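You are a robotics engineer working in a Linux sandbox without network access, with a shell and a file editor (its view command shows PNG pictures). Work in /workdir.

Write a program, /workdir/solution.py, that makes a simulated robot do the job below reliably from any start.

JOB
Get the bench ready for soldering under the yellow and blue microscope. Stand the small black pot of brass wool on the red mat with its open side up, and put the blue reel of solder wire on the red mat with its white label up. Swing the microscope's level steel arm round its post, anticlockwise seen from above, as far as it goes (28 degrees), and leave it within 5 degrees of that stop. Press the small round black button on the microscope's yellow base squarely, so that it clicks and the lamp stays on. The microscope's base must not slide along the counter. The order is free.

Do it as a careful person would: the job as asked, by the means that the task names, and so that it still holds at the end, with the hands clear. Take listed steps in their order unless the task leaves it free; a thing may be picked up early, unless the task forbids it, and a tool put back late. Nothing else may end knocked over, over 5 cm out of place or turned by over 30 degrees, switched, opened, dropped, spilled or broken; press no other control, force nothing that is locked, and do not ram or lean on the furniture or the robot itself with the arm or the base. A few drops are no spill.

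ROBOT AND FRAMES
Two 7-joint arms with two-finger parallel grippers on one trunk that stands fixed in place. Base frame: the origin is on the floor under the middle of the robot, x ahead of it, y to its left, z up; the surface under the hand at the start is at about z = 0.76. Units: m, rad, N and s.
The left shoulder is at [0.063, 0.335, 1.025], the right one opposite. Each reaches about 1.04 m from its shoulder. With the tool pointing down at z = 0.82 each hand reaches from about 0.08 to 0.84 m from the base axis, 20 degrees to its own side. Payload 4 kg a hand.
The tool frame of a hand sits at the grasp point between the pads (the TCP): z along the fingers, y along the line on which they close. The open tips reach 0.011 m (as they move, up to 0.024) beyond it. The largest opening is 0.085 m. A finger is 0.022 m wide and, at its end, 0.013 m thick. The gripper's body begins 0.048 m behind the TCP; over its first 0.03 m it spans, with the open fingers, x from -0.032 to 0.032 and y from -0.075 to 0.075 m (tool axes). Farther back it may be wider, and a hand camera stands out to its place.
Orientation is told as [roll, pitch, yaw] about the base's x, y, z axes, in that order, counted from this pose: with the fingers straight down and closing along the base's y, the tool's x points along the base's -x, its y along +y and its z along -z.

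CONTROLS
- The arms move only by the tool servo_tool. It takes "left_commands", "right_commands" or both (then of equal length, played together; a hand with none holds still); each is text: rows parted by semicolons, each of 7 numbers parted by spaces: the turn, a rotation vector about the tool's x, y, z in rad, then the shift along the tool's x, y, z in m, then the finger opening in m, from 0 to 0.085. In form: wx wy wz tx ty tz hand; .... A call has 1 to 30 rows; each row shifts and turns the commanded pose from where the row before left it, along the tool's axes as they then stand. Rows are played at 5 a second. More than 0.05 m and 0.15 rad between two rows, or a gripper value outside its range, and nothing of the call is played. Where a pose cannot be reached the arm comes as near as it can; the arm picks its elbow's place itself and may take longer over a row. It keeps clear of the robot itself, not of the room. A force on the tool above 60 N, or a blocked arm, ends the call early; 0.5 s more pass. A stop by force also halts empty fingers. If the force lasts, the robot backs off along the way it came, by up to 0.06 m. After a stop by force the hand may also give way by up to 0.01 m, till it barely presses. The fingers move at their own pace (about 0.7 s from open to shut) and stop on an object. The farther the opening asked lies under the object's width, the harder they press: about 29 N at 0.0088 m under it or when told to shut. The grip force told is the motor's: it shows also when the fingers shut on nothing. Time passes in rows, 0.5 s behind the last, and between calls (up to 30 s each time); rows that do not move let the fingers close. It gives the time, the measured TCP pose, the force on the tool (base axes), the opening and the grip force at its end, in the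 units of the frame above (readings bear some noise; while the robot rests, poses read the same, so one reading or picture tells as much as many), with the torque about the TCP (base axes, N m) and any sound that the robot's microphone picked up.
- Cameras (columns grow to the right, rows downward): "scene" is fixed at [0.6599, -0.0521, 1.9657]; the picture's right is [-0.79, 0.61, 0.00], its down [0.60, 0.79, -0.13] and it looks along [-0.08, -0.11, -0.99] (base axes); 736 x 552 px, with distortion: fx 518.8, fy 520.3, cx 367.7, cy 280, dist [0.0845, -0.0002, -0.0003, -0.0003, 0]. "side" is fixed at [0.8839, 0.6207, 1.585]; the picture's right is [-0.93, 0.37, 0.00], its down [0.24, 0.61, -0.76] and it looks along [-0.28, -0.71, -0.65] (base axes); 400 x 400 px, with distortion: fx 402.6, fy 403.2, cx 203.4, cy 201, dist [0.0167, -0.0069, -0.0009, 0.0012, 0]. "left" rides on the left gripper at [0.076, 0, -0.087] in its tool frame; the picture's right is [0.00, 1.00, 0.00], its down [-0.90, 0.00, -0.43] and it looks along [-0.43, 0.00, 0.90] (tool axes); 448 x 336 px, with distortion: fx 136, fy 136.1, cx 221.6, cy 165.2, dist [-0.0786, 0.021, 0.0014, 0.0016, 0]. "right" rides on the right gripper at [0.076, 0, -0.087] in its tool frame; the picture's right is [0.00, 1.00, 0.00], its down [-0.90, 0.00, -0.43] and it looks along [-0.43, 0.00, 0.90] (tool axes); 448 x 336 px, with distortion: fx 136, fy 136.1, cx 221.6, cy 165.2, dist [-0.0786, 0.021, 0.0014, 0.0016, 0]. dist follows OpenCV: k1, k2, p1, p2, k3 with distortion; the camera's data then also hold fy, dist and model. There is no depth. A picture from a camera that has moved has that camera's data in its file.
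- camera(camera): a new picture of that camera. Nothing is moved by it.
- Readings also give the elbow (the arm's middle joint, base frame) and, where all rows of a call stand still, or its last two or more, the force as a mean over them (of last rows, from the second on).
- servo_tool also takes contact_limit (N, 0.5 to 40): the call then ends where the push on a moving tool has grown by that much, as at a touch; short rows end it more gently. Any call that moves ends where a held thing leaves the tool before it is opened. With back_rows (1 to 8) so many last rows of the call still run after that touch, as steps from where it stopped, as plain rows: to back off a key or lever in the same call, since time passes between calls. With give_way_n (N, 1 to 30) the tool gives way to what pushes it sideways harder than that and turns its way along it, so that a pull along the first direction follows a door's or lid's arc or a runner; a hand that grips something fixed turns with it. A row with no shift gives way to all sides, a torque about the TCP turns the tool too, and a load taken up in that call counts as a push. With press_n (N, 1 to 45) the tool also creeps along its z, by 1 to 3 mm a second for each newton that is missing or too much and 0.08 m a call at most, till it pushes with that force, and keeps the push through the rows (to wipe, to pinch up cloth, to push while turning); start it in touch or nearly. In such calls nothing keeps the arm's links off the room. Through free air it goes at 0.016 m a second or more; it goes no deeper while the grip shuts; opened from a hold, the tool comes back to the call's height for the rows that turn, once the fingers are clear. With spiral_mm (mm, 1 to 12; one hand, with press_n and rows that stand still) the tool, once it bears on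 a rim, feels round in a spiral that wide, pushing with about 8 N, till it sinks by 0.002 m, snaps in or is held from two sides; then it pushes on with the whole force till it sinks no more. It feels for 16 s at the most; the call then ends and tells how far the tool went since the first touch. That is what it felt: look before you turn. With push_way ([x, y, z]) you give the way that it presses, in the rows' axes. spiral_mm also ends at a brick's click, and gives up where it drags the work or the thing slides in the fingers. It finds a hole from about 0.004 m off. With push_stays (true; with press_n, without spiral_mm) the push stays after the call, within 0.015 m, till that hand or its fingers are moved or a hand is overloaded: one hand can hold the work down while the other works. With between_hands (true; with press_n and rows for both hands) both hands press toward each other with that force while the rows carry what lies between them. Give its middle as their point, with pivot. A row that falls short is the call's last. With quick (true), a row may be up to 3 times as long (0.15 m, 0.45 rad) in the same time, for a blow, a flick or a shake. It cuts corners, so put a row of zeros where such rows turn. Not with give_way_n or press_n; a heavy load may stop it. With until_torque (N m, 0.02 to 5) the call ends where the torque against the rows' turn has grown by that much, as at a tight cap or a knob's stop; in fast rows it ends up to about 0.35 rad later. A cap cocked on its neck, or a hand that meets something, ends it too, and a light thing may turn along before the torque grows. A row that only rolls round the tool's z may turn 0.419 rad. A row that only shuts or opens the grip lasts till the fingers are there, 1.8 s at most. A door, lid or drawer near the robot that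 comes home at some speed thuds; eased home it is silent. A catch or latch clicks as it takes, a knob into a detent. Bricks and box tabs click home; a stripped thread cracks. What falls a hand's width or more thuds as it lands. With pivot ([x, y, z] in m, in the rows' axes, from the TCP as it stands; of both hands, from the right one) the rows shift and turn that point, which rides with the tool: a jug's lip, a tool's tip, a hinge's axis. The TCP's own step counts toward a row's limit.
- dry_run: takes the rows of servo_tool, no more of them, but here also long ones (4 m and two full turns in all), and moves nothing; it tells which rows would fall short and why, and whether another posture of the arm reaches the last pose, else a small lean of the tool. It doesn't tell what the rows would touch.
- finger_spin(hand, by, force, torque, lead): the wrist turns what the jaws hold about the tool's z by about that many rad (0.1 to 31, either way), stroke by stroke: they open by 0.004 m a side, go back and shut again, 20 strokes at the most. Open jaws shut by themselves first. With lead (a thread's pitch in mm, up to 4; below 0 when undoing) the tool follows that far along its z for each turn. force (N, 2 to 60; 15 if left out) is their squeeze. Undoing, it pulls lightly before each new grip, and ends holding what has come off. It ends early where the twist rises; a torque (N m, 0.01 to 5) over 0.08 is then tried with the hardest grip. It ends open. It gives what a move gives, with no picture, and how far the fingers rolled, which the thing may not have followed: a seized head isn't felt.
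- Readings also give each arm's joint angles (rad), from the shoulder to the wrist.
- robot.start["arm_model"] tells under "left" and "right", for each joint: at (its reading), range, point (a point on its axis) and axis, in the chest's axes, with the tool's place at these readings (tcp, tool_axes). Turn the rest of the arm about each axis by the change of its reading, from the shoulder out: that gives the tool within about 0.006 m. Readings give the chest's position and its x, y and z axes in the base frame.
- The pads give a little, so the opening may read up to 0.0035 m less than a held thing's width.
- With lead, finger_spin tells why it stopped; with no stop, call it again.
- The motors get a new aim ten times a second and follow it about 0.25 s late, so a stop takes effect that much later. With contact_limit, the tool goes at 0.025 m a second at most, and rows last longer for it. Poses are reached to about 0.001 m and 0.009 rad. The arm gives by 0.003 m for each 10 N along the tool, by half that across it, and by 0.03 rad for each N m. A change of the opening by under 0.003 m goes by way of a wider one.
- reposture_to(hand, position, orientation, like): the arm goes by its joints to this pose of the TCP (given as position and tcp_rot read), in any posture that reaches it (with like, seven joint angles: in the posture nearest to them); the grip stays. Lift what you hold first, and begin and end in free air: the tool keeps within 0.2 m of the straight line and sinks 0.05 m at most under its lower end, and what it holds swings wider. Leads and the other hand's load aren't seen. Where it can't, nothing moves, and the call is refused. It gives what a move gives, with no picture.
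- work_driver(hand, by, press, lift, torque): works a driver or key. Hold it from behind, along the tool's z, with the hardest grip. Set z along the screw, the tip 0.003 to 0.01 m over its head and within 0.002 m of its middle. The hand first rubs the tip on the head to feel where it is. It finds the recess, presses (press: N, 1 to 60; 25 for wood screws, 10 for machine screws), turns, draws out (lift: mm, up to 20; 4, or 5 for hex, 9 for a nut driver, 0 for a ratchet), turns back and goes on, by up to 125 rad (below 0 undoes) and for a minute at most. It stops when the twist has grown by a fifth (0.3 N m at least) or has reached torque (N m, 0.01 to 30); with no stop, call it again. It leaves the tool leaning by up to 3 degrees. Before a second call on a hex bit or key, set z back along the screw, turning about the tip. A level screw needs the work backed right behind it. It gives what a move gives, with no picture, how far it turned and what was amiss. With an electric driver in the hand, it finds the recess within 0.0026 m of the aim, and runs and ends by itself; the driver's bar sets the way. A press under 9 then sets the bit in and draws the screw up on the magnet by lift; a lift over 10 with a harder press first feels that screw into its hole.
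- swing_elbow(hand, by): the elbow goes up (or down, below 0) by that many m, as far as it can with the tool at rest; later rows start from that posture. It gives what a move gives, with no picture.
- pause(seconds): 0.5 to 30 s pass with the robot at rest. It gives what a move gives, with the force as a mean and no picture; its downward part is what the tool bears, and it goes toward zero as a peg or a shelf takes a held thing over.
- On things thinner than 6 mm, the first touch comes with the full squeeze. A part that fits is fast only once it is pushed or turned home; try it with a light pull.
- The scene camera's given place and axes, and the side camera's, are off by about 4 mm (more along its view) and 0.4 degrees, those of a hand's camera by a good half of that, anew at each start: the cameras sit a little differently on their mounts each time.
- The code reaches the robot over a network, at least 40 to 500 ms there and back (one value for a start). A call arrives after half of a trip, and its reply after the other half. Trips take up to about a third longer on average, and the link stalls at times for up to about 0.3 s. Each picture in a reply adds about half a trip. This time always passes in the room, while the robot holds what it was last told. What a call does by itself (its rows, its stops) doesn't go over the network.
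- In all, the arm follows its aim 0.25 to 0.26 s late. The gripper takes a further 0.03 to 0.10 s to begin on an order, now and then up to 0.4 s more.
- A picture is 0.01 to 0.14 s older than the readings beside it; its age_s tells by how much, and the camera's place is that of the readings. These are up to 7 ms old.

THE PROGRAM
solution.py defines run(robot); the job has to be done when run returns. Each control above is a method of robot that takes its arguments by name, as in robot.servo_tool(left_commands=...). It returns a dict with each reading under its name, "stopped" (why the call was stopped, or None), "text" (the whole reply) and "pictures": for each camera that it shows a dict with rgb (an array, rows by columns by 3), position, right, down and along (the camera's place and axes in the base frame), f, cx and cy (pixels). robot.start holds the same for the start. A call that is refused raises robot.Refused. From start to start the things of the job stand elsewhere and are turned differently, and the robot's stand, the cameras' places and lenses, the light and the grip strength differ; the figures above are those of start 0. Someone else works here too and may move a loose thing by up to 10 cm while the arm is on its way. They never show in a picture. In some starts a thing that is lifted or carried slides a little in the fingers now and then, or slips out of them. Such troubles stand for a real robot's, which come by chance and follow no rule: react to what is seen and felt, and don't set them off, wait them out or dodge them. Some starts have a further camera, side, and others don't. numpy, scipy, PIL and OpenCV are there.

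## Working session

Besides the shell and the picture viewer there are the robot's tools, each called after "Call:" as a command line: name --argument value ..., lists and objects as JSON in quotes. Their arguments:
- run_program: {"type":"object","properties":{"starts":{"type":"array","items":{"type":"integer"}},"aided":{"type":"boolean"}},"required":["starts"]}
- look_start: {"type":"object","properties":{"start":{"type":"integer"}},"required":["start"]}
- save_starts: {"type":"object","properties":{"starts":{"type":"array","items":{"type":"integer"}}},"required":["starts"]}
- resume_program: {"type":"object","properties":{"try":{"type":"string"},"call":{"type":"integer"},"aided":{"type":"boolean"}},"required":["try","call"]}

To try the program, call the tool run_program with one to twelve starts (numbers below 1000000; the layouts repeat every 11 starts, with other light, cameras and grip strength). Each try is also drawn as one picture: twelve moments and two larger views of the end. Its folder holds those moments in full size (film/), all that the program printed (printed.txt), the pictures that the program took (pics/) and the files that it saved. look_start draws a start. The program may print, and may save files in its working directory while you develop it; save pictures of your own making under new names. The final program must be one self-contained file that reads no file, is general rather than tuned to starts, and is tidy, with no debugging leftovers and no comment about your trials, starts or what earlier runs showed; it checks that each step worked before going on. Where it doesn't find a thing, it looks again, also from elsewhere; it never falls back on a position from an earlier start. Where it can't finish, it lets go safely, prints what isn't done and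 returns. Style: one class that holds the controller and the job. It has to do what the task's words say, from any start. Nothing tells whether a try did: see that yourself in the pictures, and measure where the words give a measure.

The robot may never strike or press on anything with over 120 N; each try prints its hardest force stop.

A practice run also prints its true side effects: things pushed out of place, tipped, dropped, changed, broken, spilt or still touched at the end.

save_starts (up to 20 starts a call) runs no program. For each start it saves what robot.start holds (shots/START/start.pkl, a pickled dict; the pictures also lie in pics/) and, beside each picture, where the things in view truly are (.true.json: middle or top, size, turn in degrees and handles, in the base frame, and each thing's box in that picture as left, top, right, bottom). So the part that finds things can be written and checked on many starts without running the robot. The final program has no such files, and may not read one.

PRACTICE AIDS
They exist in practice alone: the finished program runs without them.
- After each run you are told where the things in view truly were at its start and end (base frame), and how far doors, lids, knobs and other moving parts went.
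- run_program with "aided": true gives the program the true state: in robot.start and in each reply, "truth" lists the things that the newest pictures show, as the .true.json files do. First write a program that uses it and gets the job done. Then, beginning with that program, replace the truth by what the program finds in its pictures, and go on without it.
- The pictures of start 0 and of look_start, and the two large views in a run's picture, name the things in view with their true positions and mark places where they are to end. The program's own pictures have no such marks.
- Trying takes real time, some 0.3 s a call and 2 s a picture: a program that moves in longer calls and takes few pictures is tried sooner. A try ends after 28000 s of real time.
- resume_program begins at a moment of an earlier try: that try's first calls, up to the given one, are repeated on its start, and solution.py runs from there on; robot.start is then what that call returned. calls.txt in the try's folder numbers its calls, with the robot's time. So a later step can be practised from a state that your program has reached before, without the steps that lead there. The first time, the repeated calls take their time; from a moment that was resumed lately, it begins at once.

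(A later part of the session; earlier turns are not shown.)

```bash
cd /workdir; sed -n 800,1200p dev/main.py; cat dev/build.sh
```

```text
    def well_placed(self, thing):
        points, _, merit = self.rate_mat(thing)
        near = np.linalg.norm(points - self.places[thing.name], axis=1) < MAP_CELL / 2
        print("  merit", thing.name, merit[near].max(initial=-1), merit.max())  # DEBUG
        return merit[near].max(initial=-1) > min(merit.max(initial=0) - 0.004, 0.001)

    def free_spots(self, thing):
        points, slack, merit = self.rate_mat(thing)
        spots = []
        for index in np.argsort(0.08 * np.linalg.norm(points - self.base[:2], axis=1) - merit):
            if slack[index] > -0.002 and all(np.linalg.norm(points[index] - spot) > 0.008 for spot in spots):
                spots.append(points[index])
        return spots[:3]

    def survey_clutter(self, thing, view):
        """Maps of all that lies on the bench besides the thing, and of that part of it which may be tall."""
        bare = ndimage.binary_opening(self.chart([view, self.close_view], "bare", 0.0) > 0.5)
        front_edge = ndimage.median_filter(bare.argmax(0), 75)
        clutter = ~bare & (np.arange(MAP_SHAPE[0])[:, None] > front_edge + 1) & (self.to_mat > 0.05)
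        clutter &= ~self.disc(self.places[thing.name], thing.radius + 0.022)
        for other in (POT, REEL):
            if other is not thing and other.name in self.places:
                clutter |= self.disc(self.places[other.name], other.radius + 0.004)
        tall = ndimage.binary_opening(clutter & ~self.on_base(self.map_points, 0.01), iterations=3)
        return [ndimage.gaussian_filter(chart.astype(float), 0.01 / MAP_CELL) for chart in (clutter, tall)]

    def hover(self, thing, places):
        """The poses in which the thing is carried: lower at the mat, to pass under the microscope's ring light."""
        lift = np.interp(self.map_value(self.to_mat - 0.05, places), (-0.05, 0), (MAT_LIFT, BENCH_LIFT))
        return level_pose(places, thing.grip_height + lift)

    def rate_places(self, hand, thing, places, clutter, tall):
        """For the level hand at each place: its cost per metre, that of going down, and whether the air above is free."""
        poses = self.hover(thing, places)
        spheres = hand_spheres(poses)
        shoulder, wrist = self.arms[hand]["point"][1], spheres[:, -1]
        span = np.linalg.norm(wrist - shoulder, axis=1, keepdims=True)
        line = (wrist - shoulder) / span
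        normal = (UP - line * line[:, 2:]) / np.sqrt(1 - line[:, 2:] ** 2)
        along = (UPPER_ARM ** 2 - FOREARM ** 2 + span ** 2) / (2 * span)
        elbow = shoulder + along * line + np.sqrt(UPPER_ARM ** 2 - along ** 2) * normal
        forearm = wrist[:, None] + np.array([0.15, 0.3, 0.5, 0.75, 1])[:, None] * (elbow - wrist)[:, None]
        microscope = self.microscope_solids()
        room = np.minimum((gap(spheres, microscope + self.trunk_solids()) - HAND_SPHERES[:, 3]).min(1),
                          gap(forearm, microscope + self.trunk_solids()[:1]).min(1) - LINK_RADIUS)
        bend = np.einsum("ij,ij->i", (wrist - elbow) / FOREARM, poses[:, :3, 2])
        spheres[..., 2] = BENCH + ROD_HEIGHT
        free_above = (gap(spheres, microscope) - HAND_SPHERES[:, 3]).min(1) > 0.04
        front = put(patch((-0.12, 0.02, 5), (-0.075, 0.075, 5), 0), places)
        back = put(patch((-0.33, -0.155, 6), (-0.05, 0.05, 4), 0), places)
        cost = (1 + 40 * ramp(room, 0.07, 0.0) ** 3 + 4 * ramp(span[:, 0], 0.36, 0.29) + 4 * ramp(span[:, 0], 0.67, 0.72)
                + 4 * ramp(bend, 0.2, -0.2) + 3 * self.map_value(clutter, put(rings((0.02,), 0, 6), places)).mean(1)
                + 2 * self.map_value(tall, front).sum(1) + 4 * self.map_value(tall, back).sum(1))
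        descent = 0.1 * cost + self.map_value(clutter, front).sum(1)
        return np.where((room > 0.01) & (bend > -0.25), cost, np.inf), descent, free_above

    def plan_carry(self, hand, thing, spot, clutter, tall):
        """The cheapest ways for this hand: each as places that lead in behind the thing, and places on to the spot."""
        at, cell, azimuths = self.places[thing.name], 0.0125, np.arange(-150, 151, 5) * DEGREE
        low, high = np.minimum(at, spot) - (0.25, 0.25), np.maximum(at, spot) + (0.1, 0.25)
        grid = lattice(np.arange(low[0], high[0], cell), np.arange(low[1], high[1], cell), azimuths)
        to_wrist = level_pose(grid, thing.grip_height)[..., :3, :] @ (0, 0, -WRIST_TO_TCP, 1) - self.arms[hand]["point"][1]
        usable = (np.linalg.norm(to_wrist[..., :2], axis=3) > 0.285) & (np.linalg.norm(to_wrist, axis=3) < 0.725)
        usable[0] = usable[:, 0] = usable[:, :, 0] = False
        places = grid[usable]
        ratings = [self.rate_places(hand, thing, part, clutter, tall) for part in np.array_split(places, 20)]
        cost, descent, free_above = map(np.concatenate, zip(*ratings))
        node = np.full(usable.shape, -1)
        node[usable] = np.where(np.isfinite(cost), np.arange(len(places)), -1)
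        edges = []
        for offset in list(itertools.product((-1, 0, 1), repeat=3))[:13]:
            neighbour = np.roll(node, offset, (0, 1, 2))
            first, second = (side[(node >= 0) & (neighbour >= 0)] for side in (node, neighbour))
            length = np.linalg.norm(np.multiply(offset, (cell, cell, 0.018)))
            edges.append((length * (cost[first] + cost[second]) / 2, first, second))
        weight, first, second = map(np.concatenate, zip(*edges))
        graph = coo_matrix((weight, (first, second)), (len(places),) * 2).tocsr()

        def nodes(exact):
            row, column = np.round((exact[:, :2] - low) / cell).astype(int).T
            return node[row, column, np.arange(len(azimuths))]

        def value(values, exact):
            return np.append(values, np.inf)[nodes(exact)]

        def trace(index, previous, ending):
            route = [index]
            while previous[route[-1]] >= 0:
                route.append(previous[route[-1]])
            route = np.pad(np.concatenate([places[route], ending]), ((3, 3), (0, 0)), "edge")
            return ndimage.gaussian_filter1d(route, 1.5, axis=0, mode="nearest")

        starts, goals = (lattice(point[:1], point[1:], azimuths)[0, 0] for point in (at, spot))
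        entries, gates = behind(starts, STAND_OFF), behind(goals, STAND_OFF)
        to_air, toward_air, _ = dijkstra(graph, False, np.flatnonzero(free_above & np.isfinite(cost)), True, min_only=True)
        arrival = value(to_air + descent, gates) + value(descent, goals)
        end = arrival.argmin()
        if not np.isfinite(arrival[end]):
            return []
        to_goal, toward_goal = dijkstra(graph, False, nodes(gates)[end], True)
        total = value(to_goal + descent, starts) + value(to_air + 0.5 * descent + 0.5 * ~free_above, entries)
        total += 1.0 * (np.abs(self.tail_error(thing, azimuths)) > 0.8 * TAIL_TOLERANCE)
        last_leg = np.linspace(gates[end], goals[end], 5)[1:]
        return [(total[i], self.start_at(trace(nodes(entries)[i], toward_air, last_leg[:0]), entries[i, :2])[::-1],
                 self.start_at(trace(nodes(starts)[i], toward_goal, last_leg), at))
                for i in np.argsort(total)[:10:2] if total[i] < min(total.min() + 1, 15)]

    @staticmethod
    def start_at(route, point):
        """The route with its beginning eased over to this point."""
        share = ramp(np.arange(len(route)), 10, 0)[:, None]
        return route + share * np.append(point - route[0, :2], 0)

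    def tail_error(self, thing, azimuth):
        """How far the reel's stiff wire end has to turn to be clear of the fingers, and later of the pot.

        It is to point ahead of the level hand, or back at it if the pot is on the mat already.
        """
        if thing is not REEL or self.tail is None:
            return 0 * azimuth
        return wrap(azimuth + np.pi * self.on_mat(POT) - self.tail)

    def plans(self, thing, clutter, tall):
        for hand, spot in itertools.product(HANDS, self.free_spots(thing)):
            plans = self.plan_carry(hand, thing, spot, clutter, tall)
            print("plans", thing.name, hand, np.round(self.places[thing.name], 4), np.round(spot - self.base[:2], 4), [(round(float(c), 2), round(r[0, 2] / DEGREE), round(r[-1, 2] / DEGREE), len(w)) for c, w, r in plans])  # DEBUG
            for _, way_in, route in plans:
                yield hand, way_in, route

    # ------------------------------------------------------------------ the pot and the reel

    def glide(self, hand, thing, route):
        """Moves the level hand along the route, feeling its way where the microscope is near."""
        poses = self.hover(thing, route)
        tight = (gap(hand_spheres(poses), self.microscope_solids()) - HAND_SPHERES[:, 3]).min(1) < 0.035
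        tight = ndimage.binary_closing(np.pad(tight, 8, "edge"), iterations=4)[8:-8]
        for part in np.split(np.arange(len(poses)), np.flatnonzero(np.diff(tight)) + 1):
            options = {"step": 0.005, "contact_limit": 7} if tight[part[0]] else {"step": 0.02, "turn": 0.07}
            stopped = self.follow(hand, poses[part], **options)
            if stopped:
                return stopped
        return None

    def holds(self, hand, thing):
        width = self.reading[hand + "_gripper_width"]
        return abs(width - 2 * thing.radius + 0.0015) < 0.0045 and self.reading[hand + "_finger_force"] > 5

    def turn_reel(self, by, tall):
        """Looks at the reel from above and turns it on the spot by this angle. Tells whether a hand could get there."""
        def over(azimuth, height):
            return tool_pose(np.append(at, floor + height), azimuth, np.pi / 2)

        def way(azimuth):
            turning = [over(azimuth + share * by, 0.027) for share in (0, 0.5, 1)]
            return [over(azimuth, 0.3), over(azimuth, 0.08), *turning, over(azimuth + by, 0.08), over(azimuth + by, 0.3)]

        at, tail = self.places[REEL.name], self.tail
        floor = BENCH + self.support(at[None])[0]
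        azimuths = np.arange(6) * np.pi / 3 if tail is None else tail + np.array([-35, 5, 145, 185]) * DEGREE
        risks = [self.map_value(tall, hand_spheres(subdivide(way(azimuth)[2:5], 1))).max() for azimuth in azimuths]
        azimuths = azimuths[risks < np.min(risks) + 0.2]
        for hand in HANDS:
            self.park(but=hand)
            index = self.get_ready(hand, [way(azimuth) for azimuth in azimuths])
            if index is not None:
                break
        else:
            return False
        try:
            self.move(hand, way(azimuths[index])[1:2], 0.02)
            seen = self.find_close_by(hand, REEL, at)
            print("  from above", seen, "turn by", round(by / DEGREE))  # DEBUG
            if by and seen is not None and np.linalg.norm(seen - at) < 0.02 and abs(wrap(self.tail - tail)) < 0.3:
                at = seen
                path = way(azimuths[index])
                self.opening[hand] = 2 * REEL.radius + 0.016
                self.move(hand, path[1:2], 0.005)
                if not self.follow(hand, path[2:3], 0.004, contact_limit=4):
                    self.set_fingers(hand, 2 * REEL.radius - 0.01)
                    print("  top grip", self.reading[hand + "_gripper_width"], self.reading[hand + "_finger_force"])  # DEBUG
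                    if self.holds(hand, REEL):
                        self.follow(hand, path[3:5], turn=0.08, until_torque=0.5)
                        print("  turned", self.reading["stopped"])  # DEBUG
                    self.set_fingers(hand, 2 * REEL.radius + 0.016)
                self.move(hand, [raised(self.aim[hand], floor + 0.08)], 0.008)
                self.find_close_by(hand, REEL, at)
        finally:
            self.set_fingers(hand, WIDE_OPEN)
            self.follow(hand, [raised(self.aim[hand], floor + 0.3)], 0.025)
        return True

    def pick_up(self, hand, thing, route):
        """From behind the route's beginning, grips and lifts the thing. Gives the route as corrected, or None."""
        planned, tail_error = route[0, :2], abs(self.tail_error(thing, route[0, 2]))
        for _ in range(3):
            at = self.find_close_by(hand, thing, route[0])
            print("  seen", thing.name, at, route[0])  # DEBUG
            if (at is None or np.linalg.norm(at - planned) > 0.025
                    or abs(self.tail_error(thing, route[0, 2])) > max(tail_error, TAIL_TOLERANCE) + 0.1):
                return None
            route = self.start_at(route, at)
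            back, above = self.hover(thing, np.array([behind(route[0], STAND_OFF), route[0]]))
            low = level_pose(route[0], thing.grip_height + self.support(at[None])[0])
            self.move(hand, [back, above], 0.012)
            if self.follow(hand, [low], 0.003, contact_limit=4):
                self.move(hand, [raised(low, self.aim[hand][2, 3] + 0.001)])
            again = self.find_close_by(hand, thing, at)
            print("  low", again, round(self.aim[hand][2, 3] - low[2, 3], 4))  # DEBUG
            if self.aim[hand][2, 3] < low[2, 3] + 0.012 and again is not None and np.linalg.norm(again - at) < 0.008:
                self.set_fingers(hand, 2 * thing.radius - 0.014)
                print("  grip", self.reading[hand + "_gripper_width"], self.reading[hand + "_finger_force"])  # DEBUG
                if self.holds(hand, thing) and not self.follow(hand, [above], 0.005) and self.holds(hand, thing):
                    return route
                print("  lost", self.reading["stopped"], self.reading.get("heard"), self.reading[hand + "_gripper_width"], self.reading[hand + "_position"])  # DEBUG
                self.set_fingers(hand, WIDE_OPEN)
            print("  no grip", self.reading["stopped"])  # DEBUG
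            self.move(hand, [above, back], 0.008)
        return None

    def set_down(self, hand, thing):
        """Lowers what the hand holds till it stands, lets go and rises again."""
        above = self.aim[hand]
        below = raised(above, BENCH + thing.grip_height + self.support(above[None, :2, 3])[0] - 0.004)
        stopped = self.follow(hand, [below], 0.001, contact_limit=3.5)
        print("  down", bool(stopped), self.reading[hand + "_position"], self.reading[hand + "_wrist_force"])  # DEBUG
        self.look(hand)  # DEBUG
        self.set_fingers(hand, 2 * thing.radius + 0.01)
        self.follow(hand, [above], 0.005)

    def carry(self, hand, thing, way_in, route):
        """Takes the thing along the route. However it goes, the hand comes back empty by the same way."""
        way_back = way_in[::-1]
        try:
            self.opening[hand] = WIDE_OPEN
            self.move(hand, [level_pose(way_in[0], 0.1)], 0.025)
            if self.follow(hand, self.hover(thing, way_in[:1]), 0.005, contact_limit=5) or self.glide(hand, thing, way_in):
                return
            route = self.pick_up(hand, thing, route)
            if route is None:
                return
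            way_back = np.concatenate([route[::-1], way_back])
            self.look(hand)  # DEBUG
            stopped = self.glide(hand, thing, route)
            print("  carried", stopped, self.reading[hand + "_gripper_width"], self.reading[hand + "_position"])  # DEBUG
            self.look(hand)  # DEBUG
            if self.holds(hand, thing) and not stopped:
                self.set_down(hand, thing)
        finally:
            self.come_back(hand, thing, way_back)

    def come_back(self, hand, thing, way):
        """Backs out along the way and rises. A thing still held is put down where the way ends."""
        def rest_of(way):
            return way[np.abs(self.hover(thing, way) - self.aim[hand]).sum((1, 2)).argmin():]

        self.places.pop(thing.name, None)
        if not self.holds(hand, thing):
            self.set_fingers(hand, WIDE_OPEN)
            way = rest_of(way)
            self.glide(hand, thing, way[:9])
            view = self.look(hand)
            self.note_thing(view, thing, way[0], 0.12, expected=True)
            self.align_mat(view)
            print("  left at", self.places.get(thing.name))  # DEBUG
        if all(self.glide(hand, thing, rest_of(way)) for _ in range(3)):
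            raise RuntimeError(f"the {hand} hand is caught on its way back")
        if self.holds(hand, thing):
            self.set_down(hand, thing)
        self.follow(hand, [level_pose(way[-1], ENTRY_HEIGHT)], 0.025)
        self.set_fingers(hand, WIDE_OPEN)

    def seek(self, thing):
        """Looks for the thing from one camera after another. Gives the first picture."""
        views = []
        for view in self.overviews():
            views.append(view)
            self.find_on_bench(view, REEL if thing is POT else POT)
            if self.find_on_bench(view, thing):
                return views[0]
        raise RuntimeError("it was not found standing the right way up")

    def try_to_place(self, thing, view):
        """One go at taking the thing to the mat, or at turning the reel so that it can be taken there."""
        clutter, tall = self.survey_clutter(thing, view)
        if thing is REEL and self.tail is None and self.turn_reel(0, tall) and self.tail is not None:
            return
        for hand, way_in, route in self.plans(thing, clutter, tall):
            error = self.tail_error(thing, route[0, 2])
            if abs(error) > TAIL_TOLERANCE and self.turn_reel(error, tall):
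                return
            path = [level_pose(way_in[0], ENTRY_HEIGHT), *self.hover(thing, way_in),
                    level_pose(route[0], thing.grip_height), *self.hover(thing, route),
                    level_pose(route[-1], thing.grip_height)]
            self.park(but=hand)
            if self.get_ready(hand, [path]) is not None:
                self.carry(hand, thing, way_in, route)
                return
        raise RuntimeError("neither arm has a safe way to a bare place on the mat")

    def put_on_mat(self, thing):
        if self.bare_mat is None:
            self.survey_mat()
        view, corrections = self.seek(thing), 0
        for _ in range(10):
            if self.on_mat(thing):
                corrections += 1
                if corrections > 2 or self.well_placed(thing):
                    return
            self.try_to_place(thing, view)
            view = self.seek(thing)
        if not self.on_mat(thing):
            raise RuntimeError("it could not be carried there")

    # ------------------------------------------------------------------ the job

    def run(self):
        steps = [("switching the lamp on", self.switch_lamp_on),
                 ("swinging the microscope's arm", self.swing_arm),
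                 ("putting the reel on the mat", lambda: self.put_on_mat(REEL)),
                 ("putting the pot on the mat", lambda: self.put_on_mat(POT))]
        try:
            self.locate_microscope()
        except (RuntimeError, self.robot.Refused) as trouble:
            print(f"Nothing is done: {trouble}.")
            return
        for name, step in steps:
            try:
                step()
                print(f"Done: {name}.")
            except (RuntimeError, self.robot.Refused) as trouble:
                print(f"NOT done: {name}: {trouble}.")


def run(robot):
    SolderingBench(robot).run()
#!/bin/bash
# build.sh [extra.py]  -> dev version;  build.sh final -> without the debug lines
cd /workdir
if [ "$1" = final ]; then grep -v '# DEBUG$' dev/main.py > solution.py; else cat dev/main.py "$@" > solution.py; fi
python -c "import ast;ast.parse(open('/workdir/solution.py').read())"
```

```bash
cd /workdir; dev/build.sh; wc -l solution.py; ls runs | tail -12
```

```text
1135 solution.py
011_start2
011_start3
011_start4
012_start2
013_start2
013_start5
013_start6
013_start7
014_start10
014_start6
014_start8
014_start9
```

Call:
run_program --starts '[22,23,24,25]'

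```text
start 22: the program ran to its end; ended at 376 s after 161 calls; force stops 0; side effects: none; picture: runs/015_start22/film.png
truly, at the start (base frame, m): brass wool pot middle [0.432, -0.174, 0.774], turned 128.0 degrees; red silicone mat middle [0.887, 0.064, 0.764], turned 90.0 degrees; solder reel middle [0.261, -0.11, 0.771], turned 28.0 degrees; microscope arm middle [0.723, -0.173, 1.021], turned to 0.0 degrees (shut 0.0, open 28.0); microscope lamp key middle [0.59, -0.175, 0.783], slid to -0.0 (shut 0.0, open 0.002); microscope stand middle [0.65, -0.235, 0.93], turned 90.0 degrees; white parts tray middle [0.535, 0.09, 0.766], turned 90.0 degrees
truly, at the end (base frame, m): brass wool pot middle [0.889, -0.015, 0.779], turned -140.0 degrees; red silicone mat middle [0.887, 0.064, 0.764], turned 90.0 degrees; solder reel middle [0.26, -0.113, 0.771], turned 62.0 degrees; microscope arm middle [0.674, -0.132, 1.021], turned to 23.7 degrees (shut 0.0, open 28.0); microscope lamp key middle [0.59, -0.175, 0.783], slid to -0.0 (shut 0.0, open 0.002); microscope stand middle [0.65, -0.235, 0.93], turned 90.0 degrees; stock bottle cap middle [0.52, -0.485, 0.894], turned 90.0 degrees
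truly, parts that move: microscope arm turns from 0 (shut) to 28 (open) degrees: 0 at the start, 0 to 28 on the way, 23.7 at the end; microscope lamp key slides from 0 (shut) to 2 (open) mm: -0 at the start, -0 to 1.3 on the way, -0 at the end; meter dial turns from 0 (shut) to 90 (open) degrees: 0 at the start, 0 to 0 on the way, 0 at the end; brass wool slides from 0 (shut) to 11 (open) mm: -0 at the start, -0 to -0 on the way, -0 at the end; focus knob turns from 0 (shut) to 300 (open) degrees: -0 at the start, -0 to -0 on the way, -0 at the end; holder's sprung jaw slides from 0 (shut) to 36 (open) mm: 2.7 at the start, 2.7 to 2.7 on the way, 2.7 at the end; microscope head slides from 0 (shut) to 40 (open) mm: -0 at the start, -0 to -0 on the way, -0 at the end; steel tweezers arm turns from 0 (shut) to 6 (open) degrees: 0 at the start, 0 to 0 on the way, 0 at the end
microscope [ 0.6016 -0.2761 -0.0015] [ 0.5976 -0.2646  0.0058] 37.907432081356326
button [ 0.5877 -0.1793  0.    ] 0.8523179850495808
pressed click, click [0.5883, -0.1797, 0.8067] [1.5, 0.9, 1.1]
lamp True 1.302149
Done: switching the lamp on.
  swing 27.1 3.11
  arm angle 61.93485196090667 144.3
  arm angle 61.659879010511084 149.7
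  arm angle 61.659363834918686 155.0
short [65.982495   65.082495   65.92485564 61.65936383  4.26549181]
Done: swinging the microscope's arm.
    score pot of brass wool scene 0.71 [ 0.4296 -0.1684] 155.0
    score reel of solder scene 0.91 [ 0.2694 -0.0968] 155.0
    score reel of solder right 0.86 [ 0.2679 -0.1078] 177.0
    label 29 0.593
  from above [ 0.26789106 -0.1078008 ] turn by 0
plans reel of solder right [ 0.2679 -0.1078] [0.2864 0.2446] [(3.94, -80, 20, 7), (4.03, -85, 20, 7), (4.88, 110, 20, 7)]
    score reel of solder right 0.87 [ 0.2664 -0.1039] 211.7
    label 29 0.695
  from above [ 0.26639303 -0.10391656] turn by 34
  top grip 0.0471 23.5
  turned None
    score reel of solder right 0.92 [ 0.2614 -0.1049] 225.9
    label 63 0.683
plans reel of solder right [ 0.2614 -0.1049] [0.2864 0.2446] [(3.04, -80, 25, 7), (3.83, -70, 25, 7)]
plans reel of solder right [ 0.2614 -0.1049] [0.2944 0.2446] [(3.04, -80, 25, 7), (3.83, -70, 25, 7)]
plans reel of solder right [ 0.2614 -0.1049] [0.3024 0.2446] [(3.26, -80, 25, 7), (4.05, -70, 25, 7)]
plans reel of solder left [ 0.2614 -0.1049] [0.2864 0.2446] []
plans reel of solder left [ 0.2614 -0.1049] [0.2944 0.2446] []
plans reel of solder left [ 0.2614 -0.1049] [0.3024 0.2446] []
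NOT done: putting the reel on the mat: neither arm has a safe way to a bare place on the mat.
plans pot of brass wool right [ 0.4296 -0.1684] [0.2864 0.2466] [(1.69, -65, 25, 7), (1.77, -70, 25, 7), (2.04, -80, 25, 7), (2.19, 75, 25, 7), (2.27, -55, 25, 7)]
    score pot of brass wool right 0.7 [ 0.4338 -0.1683] 299.1
  seen pot of brass wool [ 0.43378569 -0.1682854 ] [ 0.42961566 -0.16835215 -1.1335982 ]
    score pot of brass wool right 0.81 [ 0.4338 -0.1693] 306.0
  low [ 0.43378569 -0.1692854 ] 0.0
  grip 0.0512 27.4
  carried None 0.0512 [0.8781, -0.02, 0.8055]
  down True [0.8774, -0.0196, 0.7903] [0.2, -0.4, 1.8]
    score pot of brass wool right 0.57 [ 0.882  -0.0108] 346.3
  align [-0.0009 -0.0022  0.    ] 0.73 497 576
  left at [ 0.88196669 -0.01080298]
  merit pot of brass wool 0.0010000000000000009 0.009
Done: putting the pot on the mat.

start 23: the program ran to its end; ended at 425 s after 204 calls; force stops 0; side effects: none; picture: runs/015_start23/film.png
truly, at the start (base frame, m): brass wool pot middle [0.473, -0.351, 0.774], turned -78.0 degrees; red silicone mat middle [0.887, 0.014, 0.764], turned 90.0 degrees; solder reel middle [0.319, -0.378, 0.771], turned -39.0 degrees; microscope arm middle [0.723, -0.223, 1.021], turned to 0.0 degrees (shut 0.0, open 28.0); microscope lamp key middle [0.59, -0.225, 0.783], slid to -0.0 (shut 0.0, open 0.002); microscope stand middle [0.65, -0.285, 0.93], turned 90.0 degrees; white parts tray middle [0.535, 0.04, 0.766], turned 90.0 degrees; stock bottle cap middle [0.52, -0.535, 0.894], turned 90.0 degrees; holder's sprung jaw middle [0.635, 0.038, 0.776], slid to 0.0027 (shut 0.0, open 0.036); green scrap tray middle [0.535, 0.15, 0.766], turned 90.0 degrees; blue precision screwdriver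 middle [0.565, -0.075, 0.763], turned 178.0 degrees; navy donor board middle [0.635, 0.011, 0.769], turned 90.0 degrees; gold precision screwdriver middle [0.565, -0.097, 0.763], turned -180.0 degrees; board holder middle [0.635, 0.03, 0.769], turned 90.0 degrees; green precision screwdriver middle [0.565, -0.119, 0.763], turned -178.0 degrees
truly, at the end (base frame, m): brass wool pot middle [0.829, -0.07, 0.779], turned -3.0 degrees; red silicone mat middle [0.887, 0.014, 0.764], turned 90.0 degrees; solder reel middle [0.903, -0.075, 0.776], turned 165.0 degrees; microscope arm middle [0.674, -0.182, 1.021], turned to 23.7 degrees (shut 0.0, open 28.0); microscope lamp key middle [0.59, -0.225, 0.783], slid to -0.0 (shut 0.0, open 0.002); microscope stand middle [0.65, -0.285, 0.93], turned 90.0 degrees; stock bottle cap middle [0.52, -0.535, 0.894], turned 90.0 degrees; alcohol stock bottle middle [0.52, -0.535, 0.829], turned 90.0 degrees; screen warmer plug middle [0.53, 0.595, 0.801], turned 90.0 degrees
truly, parts that move: microscope arm turns from 0 (shut) to 28 (open) degrees: 0 at the start, 0 to 28 on the way, 23.7 at the end; microscope lamp key slides from 0 (shut) to 2 (open) mm: -0 at the start, -0 to 1.1 on the way, -0 at the end; holder's sprung jaw slides from 0 (shut) to 36 (open) mm: 2.7 at the start, 2.7 to 2.7 on the way, 2.7 at the end; brass wool slides from 0 (shut) to 11 (open) mm: -0 at the start, -0 to -0 on the way, -0 at the end; meter dial turns from 0 (shut) to 90 (open) degrees: 0 at the start, 0 to 0 on the way, 0 at the end; focus knob turns from 0 (shut) to 300 (open) degrees: -0 at the start, -0 to -0 on the way, -0 at the end; microscope head slides from 0 (shut) to 40 (open) mm: -0 at the start, -0 to -0 on the way, -0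 at the end; steel tweezers arm turns from 0 (shut) to 6 (open) degrees: 0 at the start, 0 to 0 on the way, 0 at the end
 microscope's arm.
    score pot of brass wool scene 0.26 [ 0.476  -0.3522] 145.3
    score reel of solder scene 0.86 [ 0.3314 -0.3898] 145.3
    score reel of solder right 0.86 [ 0.3278 -0.3861] 164.8
    label -38 0.677
  from above [ 0.32783688 -0.38614927] turn by 0
    score pot of brass wool scene 0.26 [ 0.4759 -0.3523] 174.8
plans reel of solder right [ 0.3278 -0.3861] [0.2882 0.2467] [(2.77, -90, 25, 7), (2.8, -100, 25, 7), (2.85, -85, 25, 7), (3.0, -80, 25, 7), (3.19, -75, 25, 7)]
    score reel of solder right 0.86 [ 0.3282 -0.3861] 195.9
    label -39 0.678
  from above [ 0.3282471  -0.38611096] turn by 91
  top grip 0.0471 32.1
  turned None
    score reel of solder right 0.85 [ 0.3269 -0.3856] 211.4
    label 53 0.687
    score pot of brass wool scene 0.27 [ 0.4759 -0.3524] 222.4
plans reel of solder right [ 0.3269 -0.3856] [0.2882 0.2467] [(1.76, -90, 25, 7), (1.79, -100, 25, 7), (1.84, -85, 25, 7), (1.99, -80, 25, 7), (2.18, -75, 25, 7)]
    score reel of solder right 0.91 [ 0.3279 -0.3866] 254.7
    label 52 0.655
  seen reel of solder [ 0.32786225 -0.38663843] [ 0.32686225 -0.38563843 -1.57078854]
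    score reel of solder right 0.95 [ 0.328  -0.3857] 261.1
    label 52 0.656
  low [ 0.32798676 -0.38570338] 0.0
  grip 0.0476 31.8
  carried None 0.0476 [0.8835, -0.0751, 0.8025]
  down True [0.8836, -0.0751, 0.802] [0.6, 0.1, 0.3]
    score reel of solder right 0.8 [ 0.8909 -0.0711] 297.0
    label 165 0.619
  align [-0.0029  0.0007  0.    ] 0.69 455 560
  left at [ 0.89087636 -0.07105765]
    score pot of brass wool scene 0.26 [ 0.4759 -0.3523] 327.6
  merit reel of solder 0.009 0.009
Done: putting the reel on the mat.
    score pot of brass wool scene 0.26 [ 0.4759 -0.3524] 327.6
    score pot of brass wool side 0.52 [ 0.4712 -0.3515] 327.6
plans pot of brass wool right [ 0.4712 -0.3515] [0.2242 0.2487] [(2.0, -60, 15, 7), (2.13, -65, 15, 7), (2.28, -70, 15, 7)]
    score pot of brass wool right 0.73 [ 0.4717 -0.3496] 355.1
  seen pot of brass wool [ 0.47171167 -0.34964747] [ 0.47122931 -0.3515284  -1.04719755]
    score pot of brass wool right 0.8 [ 0.4717 -0.3495] 361.3
  low [ 0.47170321 -0.34950321] 0.0
  grip 0.0509 32.1
  carried None 0.0509 [0.8196, -0.0731, 0.8052]
  down True [0.8194, -0.0729, 0.7903] [1.4, 1.4, 0.7]
    score pot of brass wool right 0.52 [ 0.8269 -0.0695] 398.6
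  align [ 0.0001 -0.0011  0.    ] 0.83 216 323
  left at [ 0.82692749 -0.06946631]
  merit pot of brass wool 0.009 0.009
Done: putting the pot on the mat.

start 24: the program ran to its end; ended at 441 s after 216 calls; force stops 0; side effects: none; picture: runs/015_start24/film.png
truly, at the start (base frame, m): brass wool pot middle [0.408, -0.343, 0.774], turned -179.0 degrees; red silicone mat middle [0.887, 0.064, 0.764], turned 90.0 degrees; solder reel middle [0.383, 0.091, 0.771], turned -172.0 degrees; microscope arm middle [0.723, -0.173, 1.021], turned to 0.0 degrees (shut 0.0, open 28.0); microscope lamp key middle [0.59, -0.175, 0.783], slid to -0.0 (shut 0.0, open 0.002); microscope stand middle [0.65, -0.235, 0.93], turned 90.0 degrees; stock bottle cap middle [0.52, -0.485, 0.894], turned 90.0 degrees; brass wool middle [0.408, -0.343, 0.779], slid to -0.0 (shut 0.0, open 0.011); white parts tray middle [0.535, 0.09, 0.766], turned 90.0 degrees; glass wash dish middle [0.519, -0.39, 0.775], turned 90.0 degrees
truly, at the end (base frame, m): brass wool pot middle [0.828, -0.02, 0.779], turned -90.0 degrees; red silicone mat middle [0.887, 0.064, 0.764], turned 90.0 degrees; solder reel middle [0.902, -0.033, 0.776], turned 157.0 degrees; microscope arm middle [0.674, -0.132, 1.021], turned to 23.7 degrees (shut 0.0, open 28.0); microscope lamp key middle [0.59, -0.175, 0.783], slid to -0.0 (shut 0.0, open 0.002); microscope stand middle [0.65, -0.235, 0.93], turned 90.0 degrees; stock bottle cap middle [0.52, -0.485, 0.894], turned 90.0 degrees
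truly, parts that move: microscope arm turns from 0 (shut) to 28 (open) degrees: 0 at the start, 0 to 28 on the way, 23.7 at the end; microscope lamp key slides from 0 (shut) to 2 (open) mm: -0 at the start, -0 to 1.2 on the way, -0 at the end; brass wool slides from 0 (shut) to 11 (open) mm: -0 at the start, -0 to -0 on the way, -0 at the end; meter dial turns from 0 (shut) to 90 (open) degrees: 0 at the start, 0 to 0 on the way, 0 at the end; focus knob turns from 0 (shut) to 300 (open) degrees: -0 at the start, -0 to -0 on the way, -0 at the end; holder's sprung jaw slides from 0 (shut) to 36 (open) mm: 2.7 at the start, 2.7 to 2.7 on the way, 2.7 at the end; microscope head slides from 0 (shut) to 40 (open) mm: -0 at the start, -0 to -0 on the way, -0 at the end; steel tweezers arm turns from 0 (shut) to 6 (open) degrees: 0 at the start, 0 to 0 on the way, 0 at the end
.1753  0.    ] 0.8297668384729953
pressed click, click [0.5886, -0.1754, 0.8069] [0.5, -0.3, 1.4]
lamp True 1.2135439
Done: switching the lamp on.
  swing 27.4 1.46
  swing 27.7 3.01
  arm angle 63.2895970485349 136.3
  arm angle 62.596598848029664 141.3
  arm angle 62.59136180787717 146.4
short [66.50346364 66.20346364 67.07472755 62.59136181  4.48336574]
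Done: swinging the microscope's arm.
    score pot of brass wool scene 0.76 [ 0.4107 -0.3429] 146.4
    score reel of solder scene 0.84 [0.3689 0.0881] 146.4
    score reel of solder right 0.82 [0.3693 0.0892] 169.4
    label -171 0.345
  from above [0.36933527 0.08921105] turn by 0
plans reel of solder right [0.3693 0.0892] [0.2895 0.2439] [(2.87, 95, 20, 7), (2.88, 105, 20, 7), (3.21, 85, 20, 7)]
    score reel of solder right 0.84 [0.3699 0.0889] 205.2
    label -171 0.442
  from above [0.36989785 0.08885028] turn by 49
  top grip 0.047 22.5
  turned None
    score reel of solder right 0.84 [0.3698 0.0884] 218.9
    label -123 0.362
plans reel of solder right [0.3698 0.0884] [0.2895 0.2439] [(1.68, 95, 20, 7), (1.7, 105, 20, 7), (2.02, 85, 20, 7)]
    score reel of solder right 0.8 [0.3697 0.0887] 260.8
    label -121 0.325
  seen reel of solder [0.36972205 0.08870475] [0.36976692 0.08844583 1.65796528]
    score reel of solder right 0.97 [0.3697 0.0886] 267.0
    label -122 0.513
  low [0.36972205 0.08856062] 0.0
  grip 0.0475 27.1
  carried None 0.047 [0.8838, -0.0293, 0.8039]
  down True [0.8834, -0.0298, 0.7909] [1.1, 0.8, 0.9]
    score reel of solder right 0.58 [ 0.8901 -0.0272] 304.1
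    label 157 0.213
  align [-0.0015  0.0001  0.    ] 0.73 400 507
  left at [ 0.89009965 -0.02716232]
  merit reel of solder 0.009 0.009
Done: putting the reel on the mat.
plans pot of brass wool right [ 0.4107 -0.3429] [0.2255 0.2479] [(1.28, -65, 25, 7), (1.37, -75, 25, 7), (1.54, -80, 25, 7), (1.79, -85, 25, 7), (2.28, -95, 25, 7)]
    score pot of brass wool right 0.69 [ 0.4069 -0.3415] 366.8
  seen pot of brass wool [ 0.40687056 -0.34152957] [ 0.41070846 -0.34286169 -1.13446401]
    score pot of brass wool right 0.84 [ 0.4065 -0.3416] 373.0
  low [ 0.40651137 -0.3416226 ] 0.0
  grip 0.0513 26.9
  carried None 0.0513 [0.8184, -0.0245, 0.8059]
  down True [0.8188, -0.023, 0.7898] [0.2, -0.2, 0.4]
    score pot of brass wool right 0.53 [ 0.8262 -0.0198] 409.1
  align [-0.001  -0.0002  0.    ] 0.83 247 336
  left at [ 0.82619702 -0.01976345]
  merit pot of brass wool 0.009 0.009
Done: putting the pot on the mat.

start 25: the program ran to its end; ended at 469 s after 218 calls; force stops 0; side effects: none; picture: runs/015_start25/film.png
truly, at the start (base frame, m): brass wool pot middle [0.351, -0.118, 0.774], turned -11.0 degrees; red silicone mat middle [0.937, 0.114, 0.764], turned 90.0 degrees; solder reel middle [0.468, -0.192, 0.771], turned 98.0 degrees; microscope arm middle [0.773, -0.123, 1.021], turned to 0.0 degrees (shut 0.0, open 28.0); microscope lamp key middle [0.64, -0.125, 0.783], slid to -0.0 (shut 0.0, open 0.002); microscope stand middle [0.7, -0.185, 0.93], turned 90.0 degrees
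truly, at the end (base frame, m): brass wool pot middle [0.877, 0.029, 0.779], turned -91.0 degrees; red silicone mat middle [0.937, 0.114, 0.764], turned 90.0 degrees; solder reel middle [0.952, 0.02, 0.776], turned 163.0 degrees; microscope arm middle [0.724, -0.082, 1.021], turned to 23.7 degrees (shut 0.0, open 28.0); microscope lamp key middle [0.64, -0.125, 0.783], slid to -0.0 (shut 0.0, open 0.002); microscope stand middle [0.7, -0.185, 0.93], turned 90.0 degrees; stock bottle cap middle [0.57, -0.435, 0.894], turned 90.0 degrees
truly, parts that move: microscope arm turns from 0 (shut) to 28 (open) degrees: 0 at the start, 0 to 28 on the way, 23.7 at the end; microscope lamp key slides from 0 (shut) to 2 (open) mm: -0 at the start, -0 to 1.3 on the way, -0 at the end; meter dial turns from 0 (shut) to 90 (open) degrees: 0 at the start, 0 to 0 on the way, 0 at the end; brass wool slides from 0 (shut) to 11 (open) mm: -0 at the start, -0 to -0 on the way, -0 at the end; focus knob turns from 0 (shut) to 300 (open) degrees: -0 at the start, -0 to -0 on the way, -0 at the end; holder's sprung jaw slides from 0 (shut) to 36 (open) mm: 2.7 at the start, 2.7 to 2.7 on the way, 2.7 at the end; microscope head slides from 0 (shut) to 40 (open) mm: -0 at the start, -0 to -0 on the way, -0 at the end; steel tweezers arm turns from 0 (shut) to 6 (open) degrees: 0 at the start, 0 to 0 on the way, 0 at the end
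6  0.    ] 0.8559310160842273
pressed click, click [0.6377, -0.1246, 0.8069] [0.0, 0.3, 1.9]
lamp True 1.1588271
Done: switching the lamp on.
  swing 28.6 1.28
  swing 28.9 2.49
  arm angle 62.1995334422878 152.9
  arm angle 61.89700990109409 158.1
  arm angle 61.89746767259969 163.3
short [66.19039753 67.09039753 66.33037875 61.89746767  4.43291108]
Done: swinging the microscope's arm.
    score pot of brass wool scene 0.72 [ 0.3565 -0.1195] 163.3
    score reel of solder scene 0.73 [ 0.4704 -0.1798] 163.3
    score reel of solder right 0.8 [ 0.4669 -0.1773] 185.2
    label 98 0.583
  from above [ 0.46685688 -0.17727025] turn by 0
plans reel of solder right [ 0.4669 -0.1773] [0.2882 0.2456] [(2.78, 75, 20, 7), (2.97, 70, 20, 7), (3.67, 85, 20, 7)]
    score reel of solder right 0.81 [ 0.4683 -0.1811] 216.5
    label 99 0.567
  from above [ 0.46825635 -0.18112132] turn by 120
  top grip 0.0469 36.1
  turned None
    score reel of solder right 0.8 [ 0.4682 -0.1827] 234.2
    label -142 0.567
plans reel of solder right [ 0.4682 -0.1827] [0.2882 0.2456] [(1.74, 75, 25, 7), (1.92, 80, 25, 7)]
    score reel of solder right 0.79 [ 0.4687 -0.1813] 276.8
    label -140 0.386
  seen reel of solder [ 0.46866657 -0.18133355] [ 0.46819862 -0.18265094  1.30899694]
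    score reel of solder right 0.95 [ 0.4687 -0.1823] 283.5
    label -143 0.274
  low [ 0.46866657 -0.18233355] 0.0
  grip 0.0473 36.8
  carried None 0.0471 [0.9356, 0.0219, 0.8034]
  down True [0.9363, 0.022, 0.7906] [1.6, 0.1, 1.2]
    score reel of solder right 0.69 [0.9432 0.0249] 321.7
    label 164 0.334
  align [-0.0023  0.002   0.    ] 0.65 477 542
  left at [0.94321403 0.02494235]
  merit reel of solder 0.007066592756745815 0.009
Done: putting the reel on the mat.
plans pot of brass wool right [ 0.3565 -0.1195] [0.2242 0.2496] [(1.25, 100, 20, 7), (1.39, 95, 20, 7), (1.49, 110, 20, 7), (1.59, -55, 20, 7), (1.65, -70, 20, 7)]
    score pot of brass wool right 0.79 [ 0.3505 -0.1168] 388.0
  seen pot of brass wool [ 0.35052198 -0.11682473] [ 0.35652198 -0.11951776  1.74523174]
    score pot of brass wool right 0.92 [ 0.3505 -0.1174] 394.6
  low [ 0.35052198 -0.11744156] 0.0
  grip 0.0509 36.8
  carried None 0.0509 [0.8716, 0.0263, 0.8064]
  down True [0.8713, 0.0272, 0.7904] [1.1, 0.7, 0.3]
    score pot of brass wool right 0.56 [0.8783 0.0302] 434.2
  align [-0.0002 -0.0014  0.    ] 0.77 242 316
  left at [0.87831105 0.0301738 ]
  merit pot of brass wool 0.009 0.009
Done: putting the pot on the mat.
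```

View /workdir/runs/015_start22/film.png

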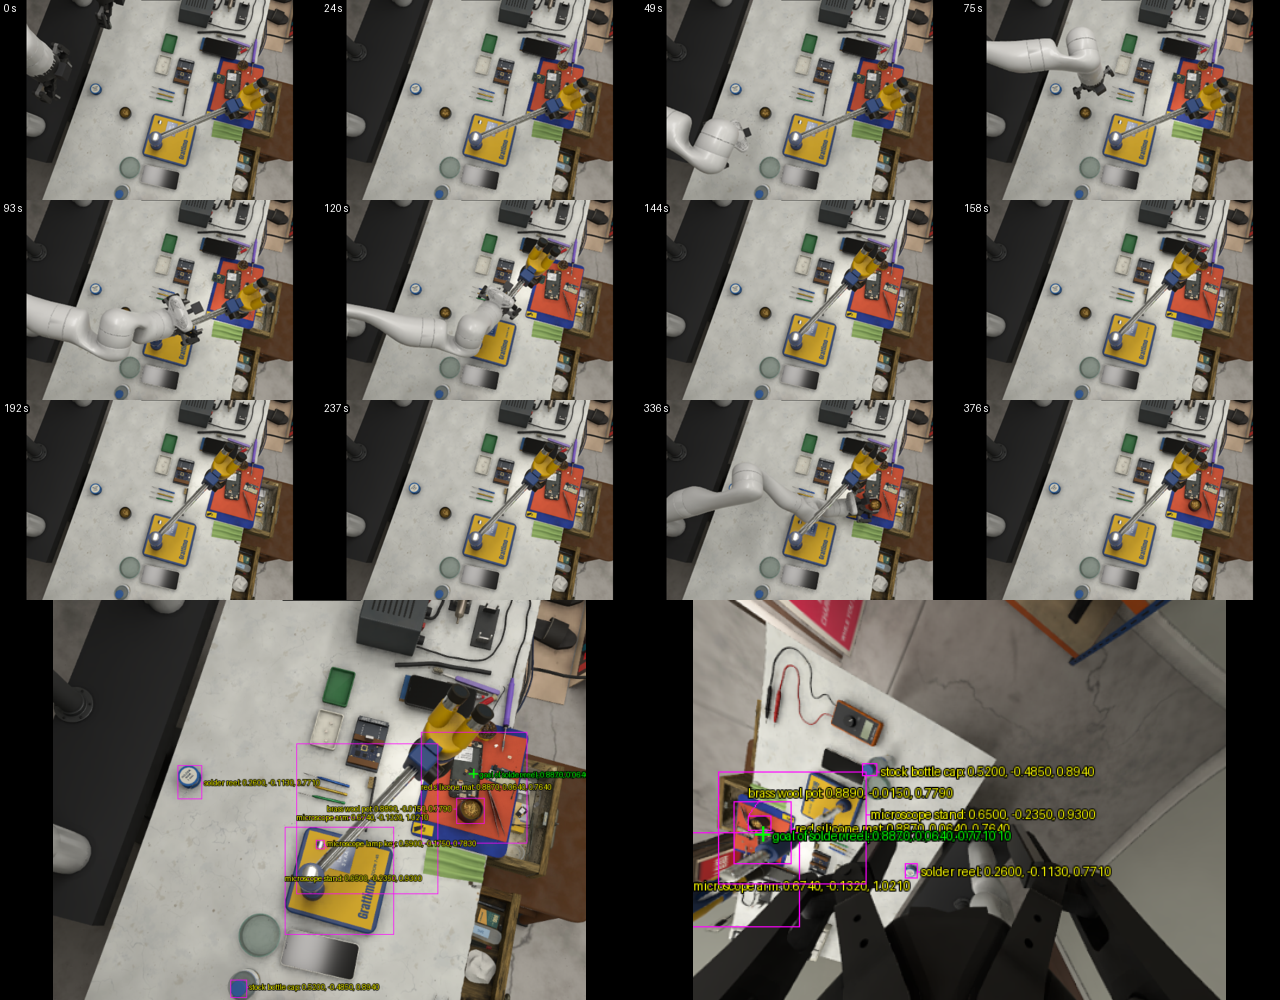

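```bash
cd /workdir/dev; cat data.py fake.py t_routes.py x_state.py; ls; ls ../runs/015_start22 ../runs/015_start22/pics | head -60
```

```text
from fake import *
import re
def pics_with(name, runs):
    """(run, picture file, camera, xy) for each 'score' line of this thing in a hand picture"""
    out=[]
    for run in runs:
        calls=[l.split() for l in open(f'{run}/calls.txt')]
        cams=[float(c[1]) for c in calls if c[3]=='camera']
        files=[f for f in sorted(glob.glob(f'{run}/pics/*.png')) if not os.path.basename(f).startswith('000')]
        if len(cams)!=len(files): print('mismatch',run,len(cams),len(files)); continue
        for l in open(f'{run}/printed.txt'):
            m=re.match(rf'\s+score {name} (\w+) ([\d.]+) \[\s*([-\d.]+)\s+([-\d.]+)\s*\] ([\d.]+)',l)
            if m and m[1]!='scene':
                i=np.argmin(np.abs(np.array(cams)-float(m[5])-0.2)); out.append((run,files[i],m[1],np.array([float(m[3]),float(m[4])])))
    return out
def bench_for(run):
    s=int(run.split('start')[-1]); b,d,T=make(s%11)
    b.base=np.array([*(np.array(T['microscope stand']['centre'][:2])-(0.05,0.035)),0]); b.arm_angle=np.radians(62)
    rel=b.map_points[...,:2]-b.base[:2]; b.mat=((rel>(0.191,0.21))&(rel<(0.384,0.458))).all(-1)
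    return b,T
def restore(run):
    """the program's state after the swing, from a run's pictures"""
    b,T=bench_for(run); tb=b.base.copy(); b.base=None
    F=sorted(glob.glob(run+'/pics/*_scene.png')); v=b.read_picture('scene',loadpic(F[1])); rough=b.find_base(v); b.base=rough; b.arm_angle=b.find_arm_angle(v,rough)
    b.close_view=b.read_picture('right',loadpic(sorted(glob.glob(run+'/pics/*_right.png'))[1])); b.base=b.find_base(b.close_view,rough)
    b.scene_shift=(put([PLATE_MIDDLE],b.base)-put([PLATE_MIDDLE],rough))[0]
    R=sorted(glob.glob(run+'/pics/*_right.png'))[3]; after=[f for f in F if os.path.basename(f)<os.path.basename(R)][-1]
    b.arm_angle=np.radians(62); view=b.read_picture('scene',loadpic(after)); b.note_mat(b.chart([b.close_view,view],'red',MAT_TOP))
    return b,T,view,loadpic(after),F
LAYOUT_RUNS=['/workdir/runs/'+r for r in '010_start0 011_start1 013_start2 011_start3 011_start4 013_start5 014_start6 013_start7 014_start8 014_start9 014_start10'.split()]
import sys, time; sys.path.insert(0,'/workdir')
from common import *
import solution as S
from solution import *
class Fake:
    class Refused(Exception): pass
    def __init__(s,d): s.start=d
def make(s):
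    d,T=load(s); b=SolderingBench(Fake(d)); return b,d,T
def truth_xy(T):
    r=T['solder reel']; y=np.radians(r['yaw'])
    return {'pot of brass wool':np.array(T['brass wool pot']['centre'][:2]),'reel of solder':np.array(r['centre'][:2])+0.013*np.array([np.cos(y),np.sin(y)])}
from data import *
import io,contextlib
ims=[]
for run in LAYOUT_RUNS:
    b,T,view,p,F=restore(run); x0,x1=0.15,b.base[0]+0.36; y0,y1=b.base[1]-0.3,b.base[1]+0.42; res=0.0018
    p['position']=p['position']+b.scene_shift; im=ortho(p,x0,x0+0.86,y0,y1,0.765,res).copy()
    with contextlib.redirect_stdout(io.StringIO()):
        for t in (REEL,POT): b.find_on_bench(view,t)
        for t,col in ((REEL,(0,0,255)),(POT,(255,0,255))):
            if t.name not in b.places: continue
            c,tall=b.survey_clutter(t,view); hand,w,r=next(b.plans(t,c,tall))
            for q in r: cv2.circle(im,(int((y1-q[1])/res),int((x0+0.86-q[0])/res)),int(t.radius/res),col,1)
            b.places[t.name]=r[-1,:2]
    ims.append(im)
save('a.png',mosaic(ims,4))


def run(robot):
    import pickle
    pickle.dump({k: v for k, v in robot.start.items() if k != "pictures"}, open("state.pkl", "wb"))
    print(robot.start["right_joint angles"], robot.start["left_joint angles"], robot.start["right_position"])
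build.sh
common.py
data.py
e1.py
e2.py
e3.py
fake.py
geo.py
geo_body.py
lib.py
main.py
main_v1.py
mosaic.py
pics.py
servo_fit.py
summ.py
t1.out
t1.py
t2.py
t3.py
t4.py
t5.py
t_align.py
t_ang.py
t_mat.py
t_park.py
t_pot.py
t_pot2.py
t_routes.py
t_tail.py
v1.py
v2.py
v3.py
v4.py
v5.py
x1.py
x_state.py
z.py
../runs/015_start22:
calls.txt
film
film.png
pics
printed.txt
solution.py

../runs/015_start22/pics:
000_left.json
000_left.png
000_right.json
000_right.png
000_scene.json
000_scene.png
000_side.json
000_side.png
017_scene.json
017_scene.png
023_right.json
023_right.png
028_scene.json
028_scene.png
040_right.json
040_right.png
054_scene.json
054_scene.png
055_scene.json
055_scene.png
081_scene.json
081_scene.png
090_scene.json
090_scene.png
092_scene.json
092_scene.png
094_scene.json
094_scene.png
096_scene.json
096_scene.png
097_scene.json
097_scene.png
098_scene.json
098_scene.png
108_right.json
108_right.png
117_scene.json
117_scene.png
124_right.json
124_right.png
133_right.json
133_right.png
140_scene.json
140_scene.png
141_scene.json
141_scene.png
155_right.json
155_right.png
159_right.json
159_right.png
163_right.json
```

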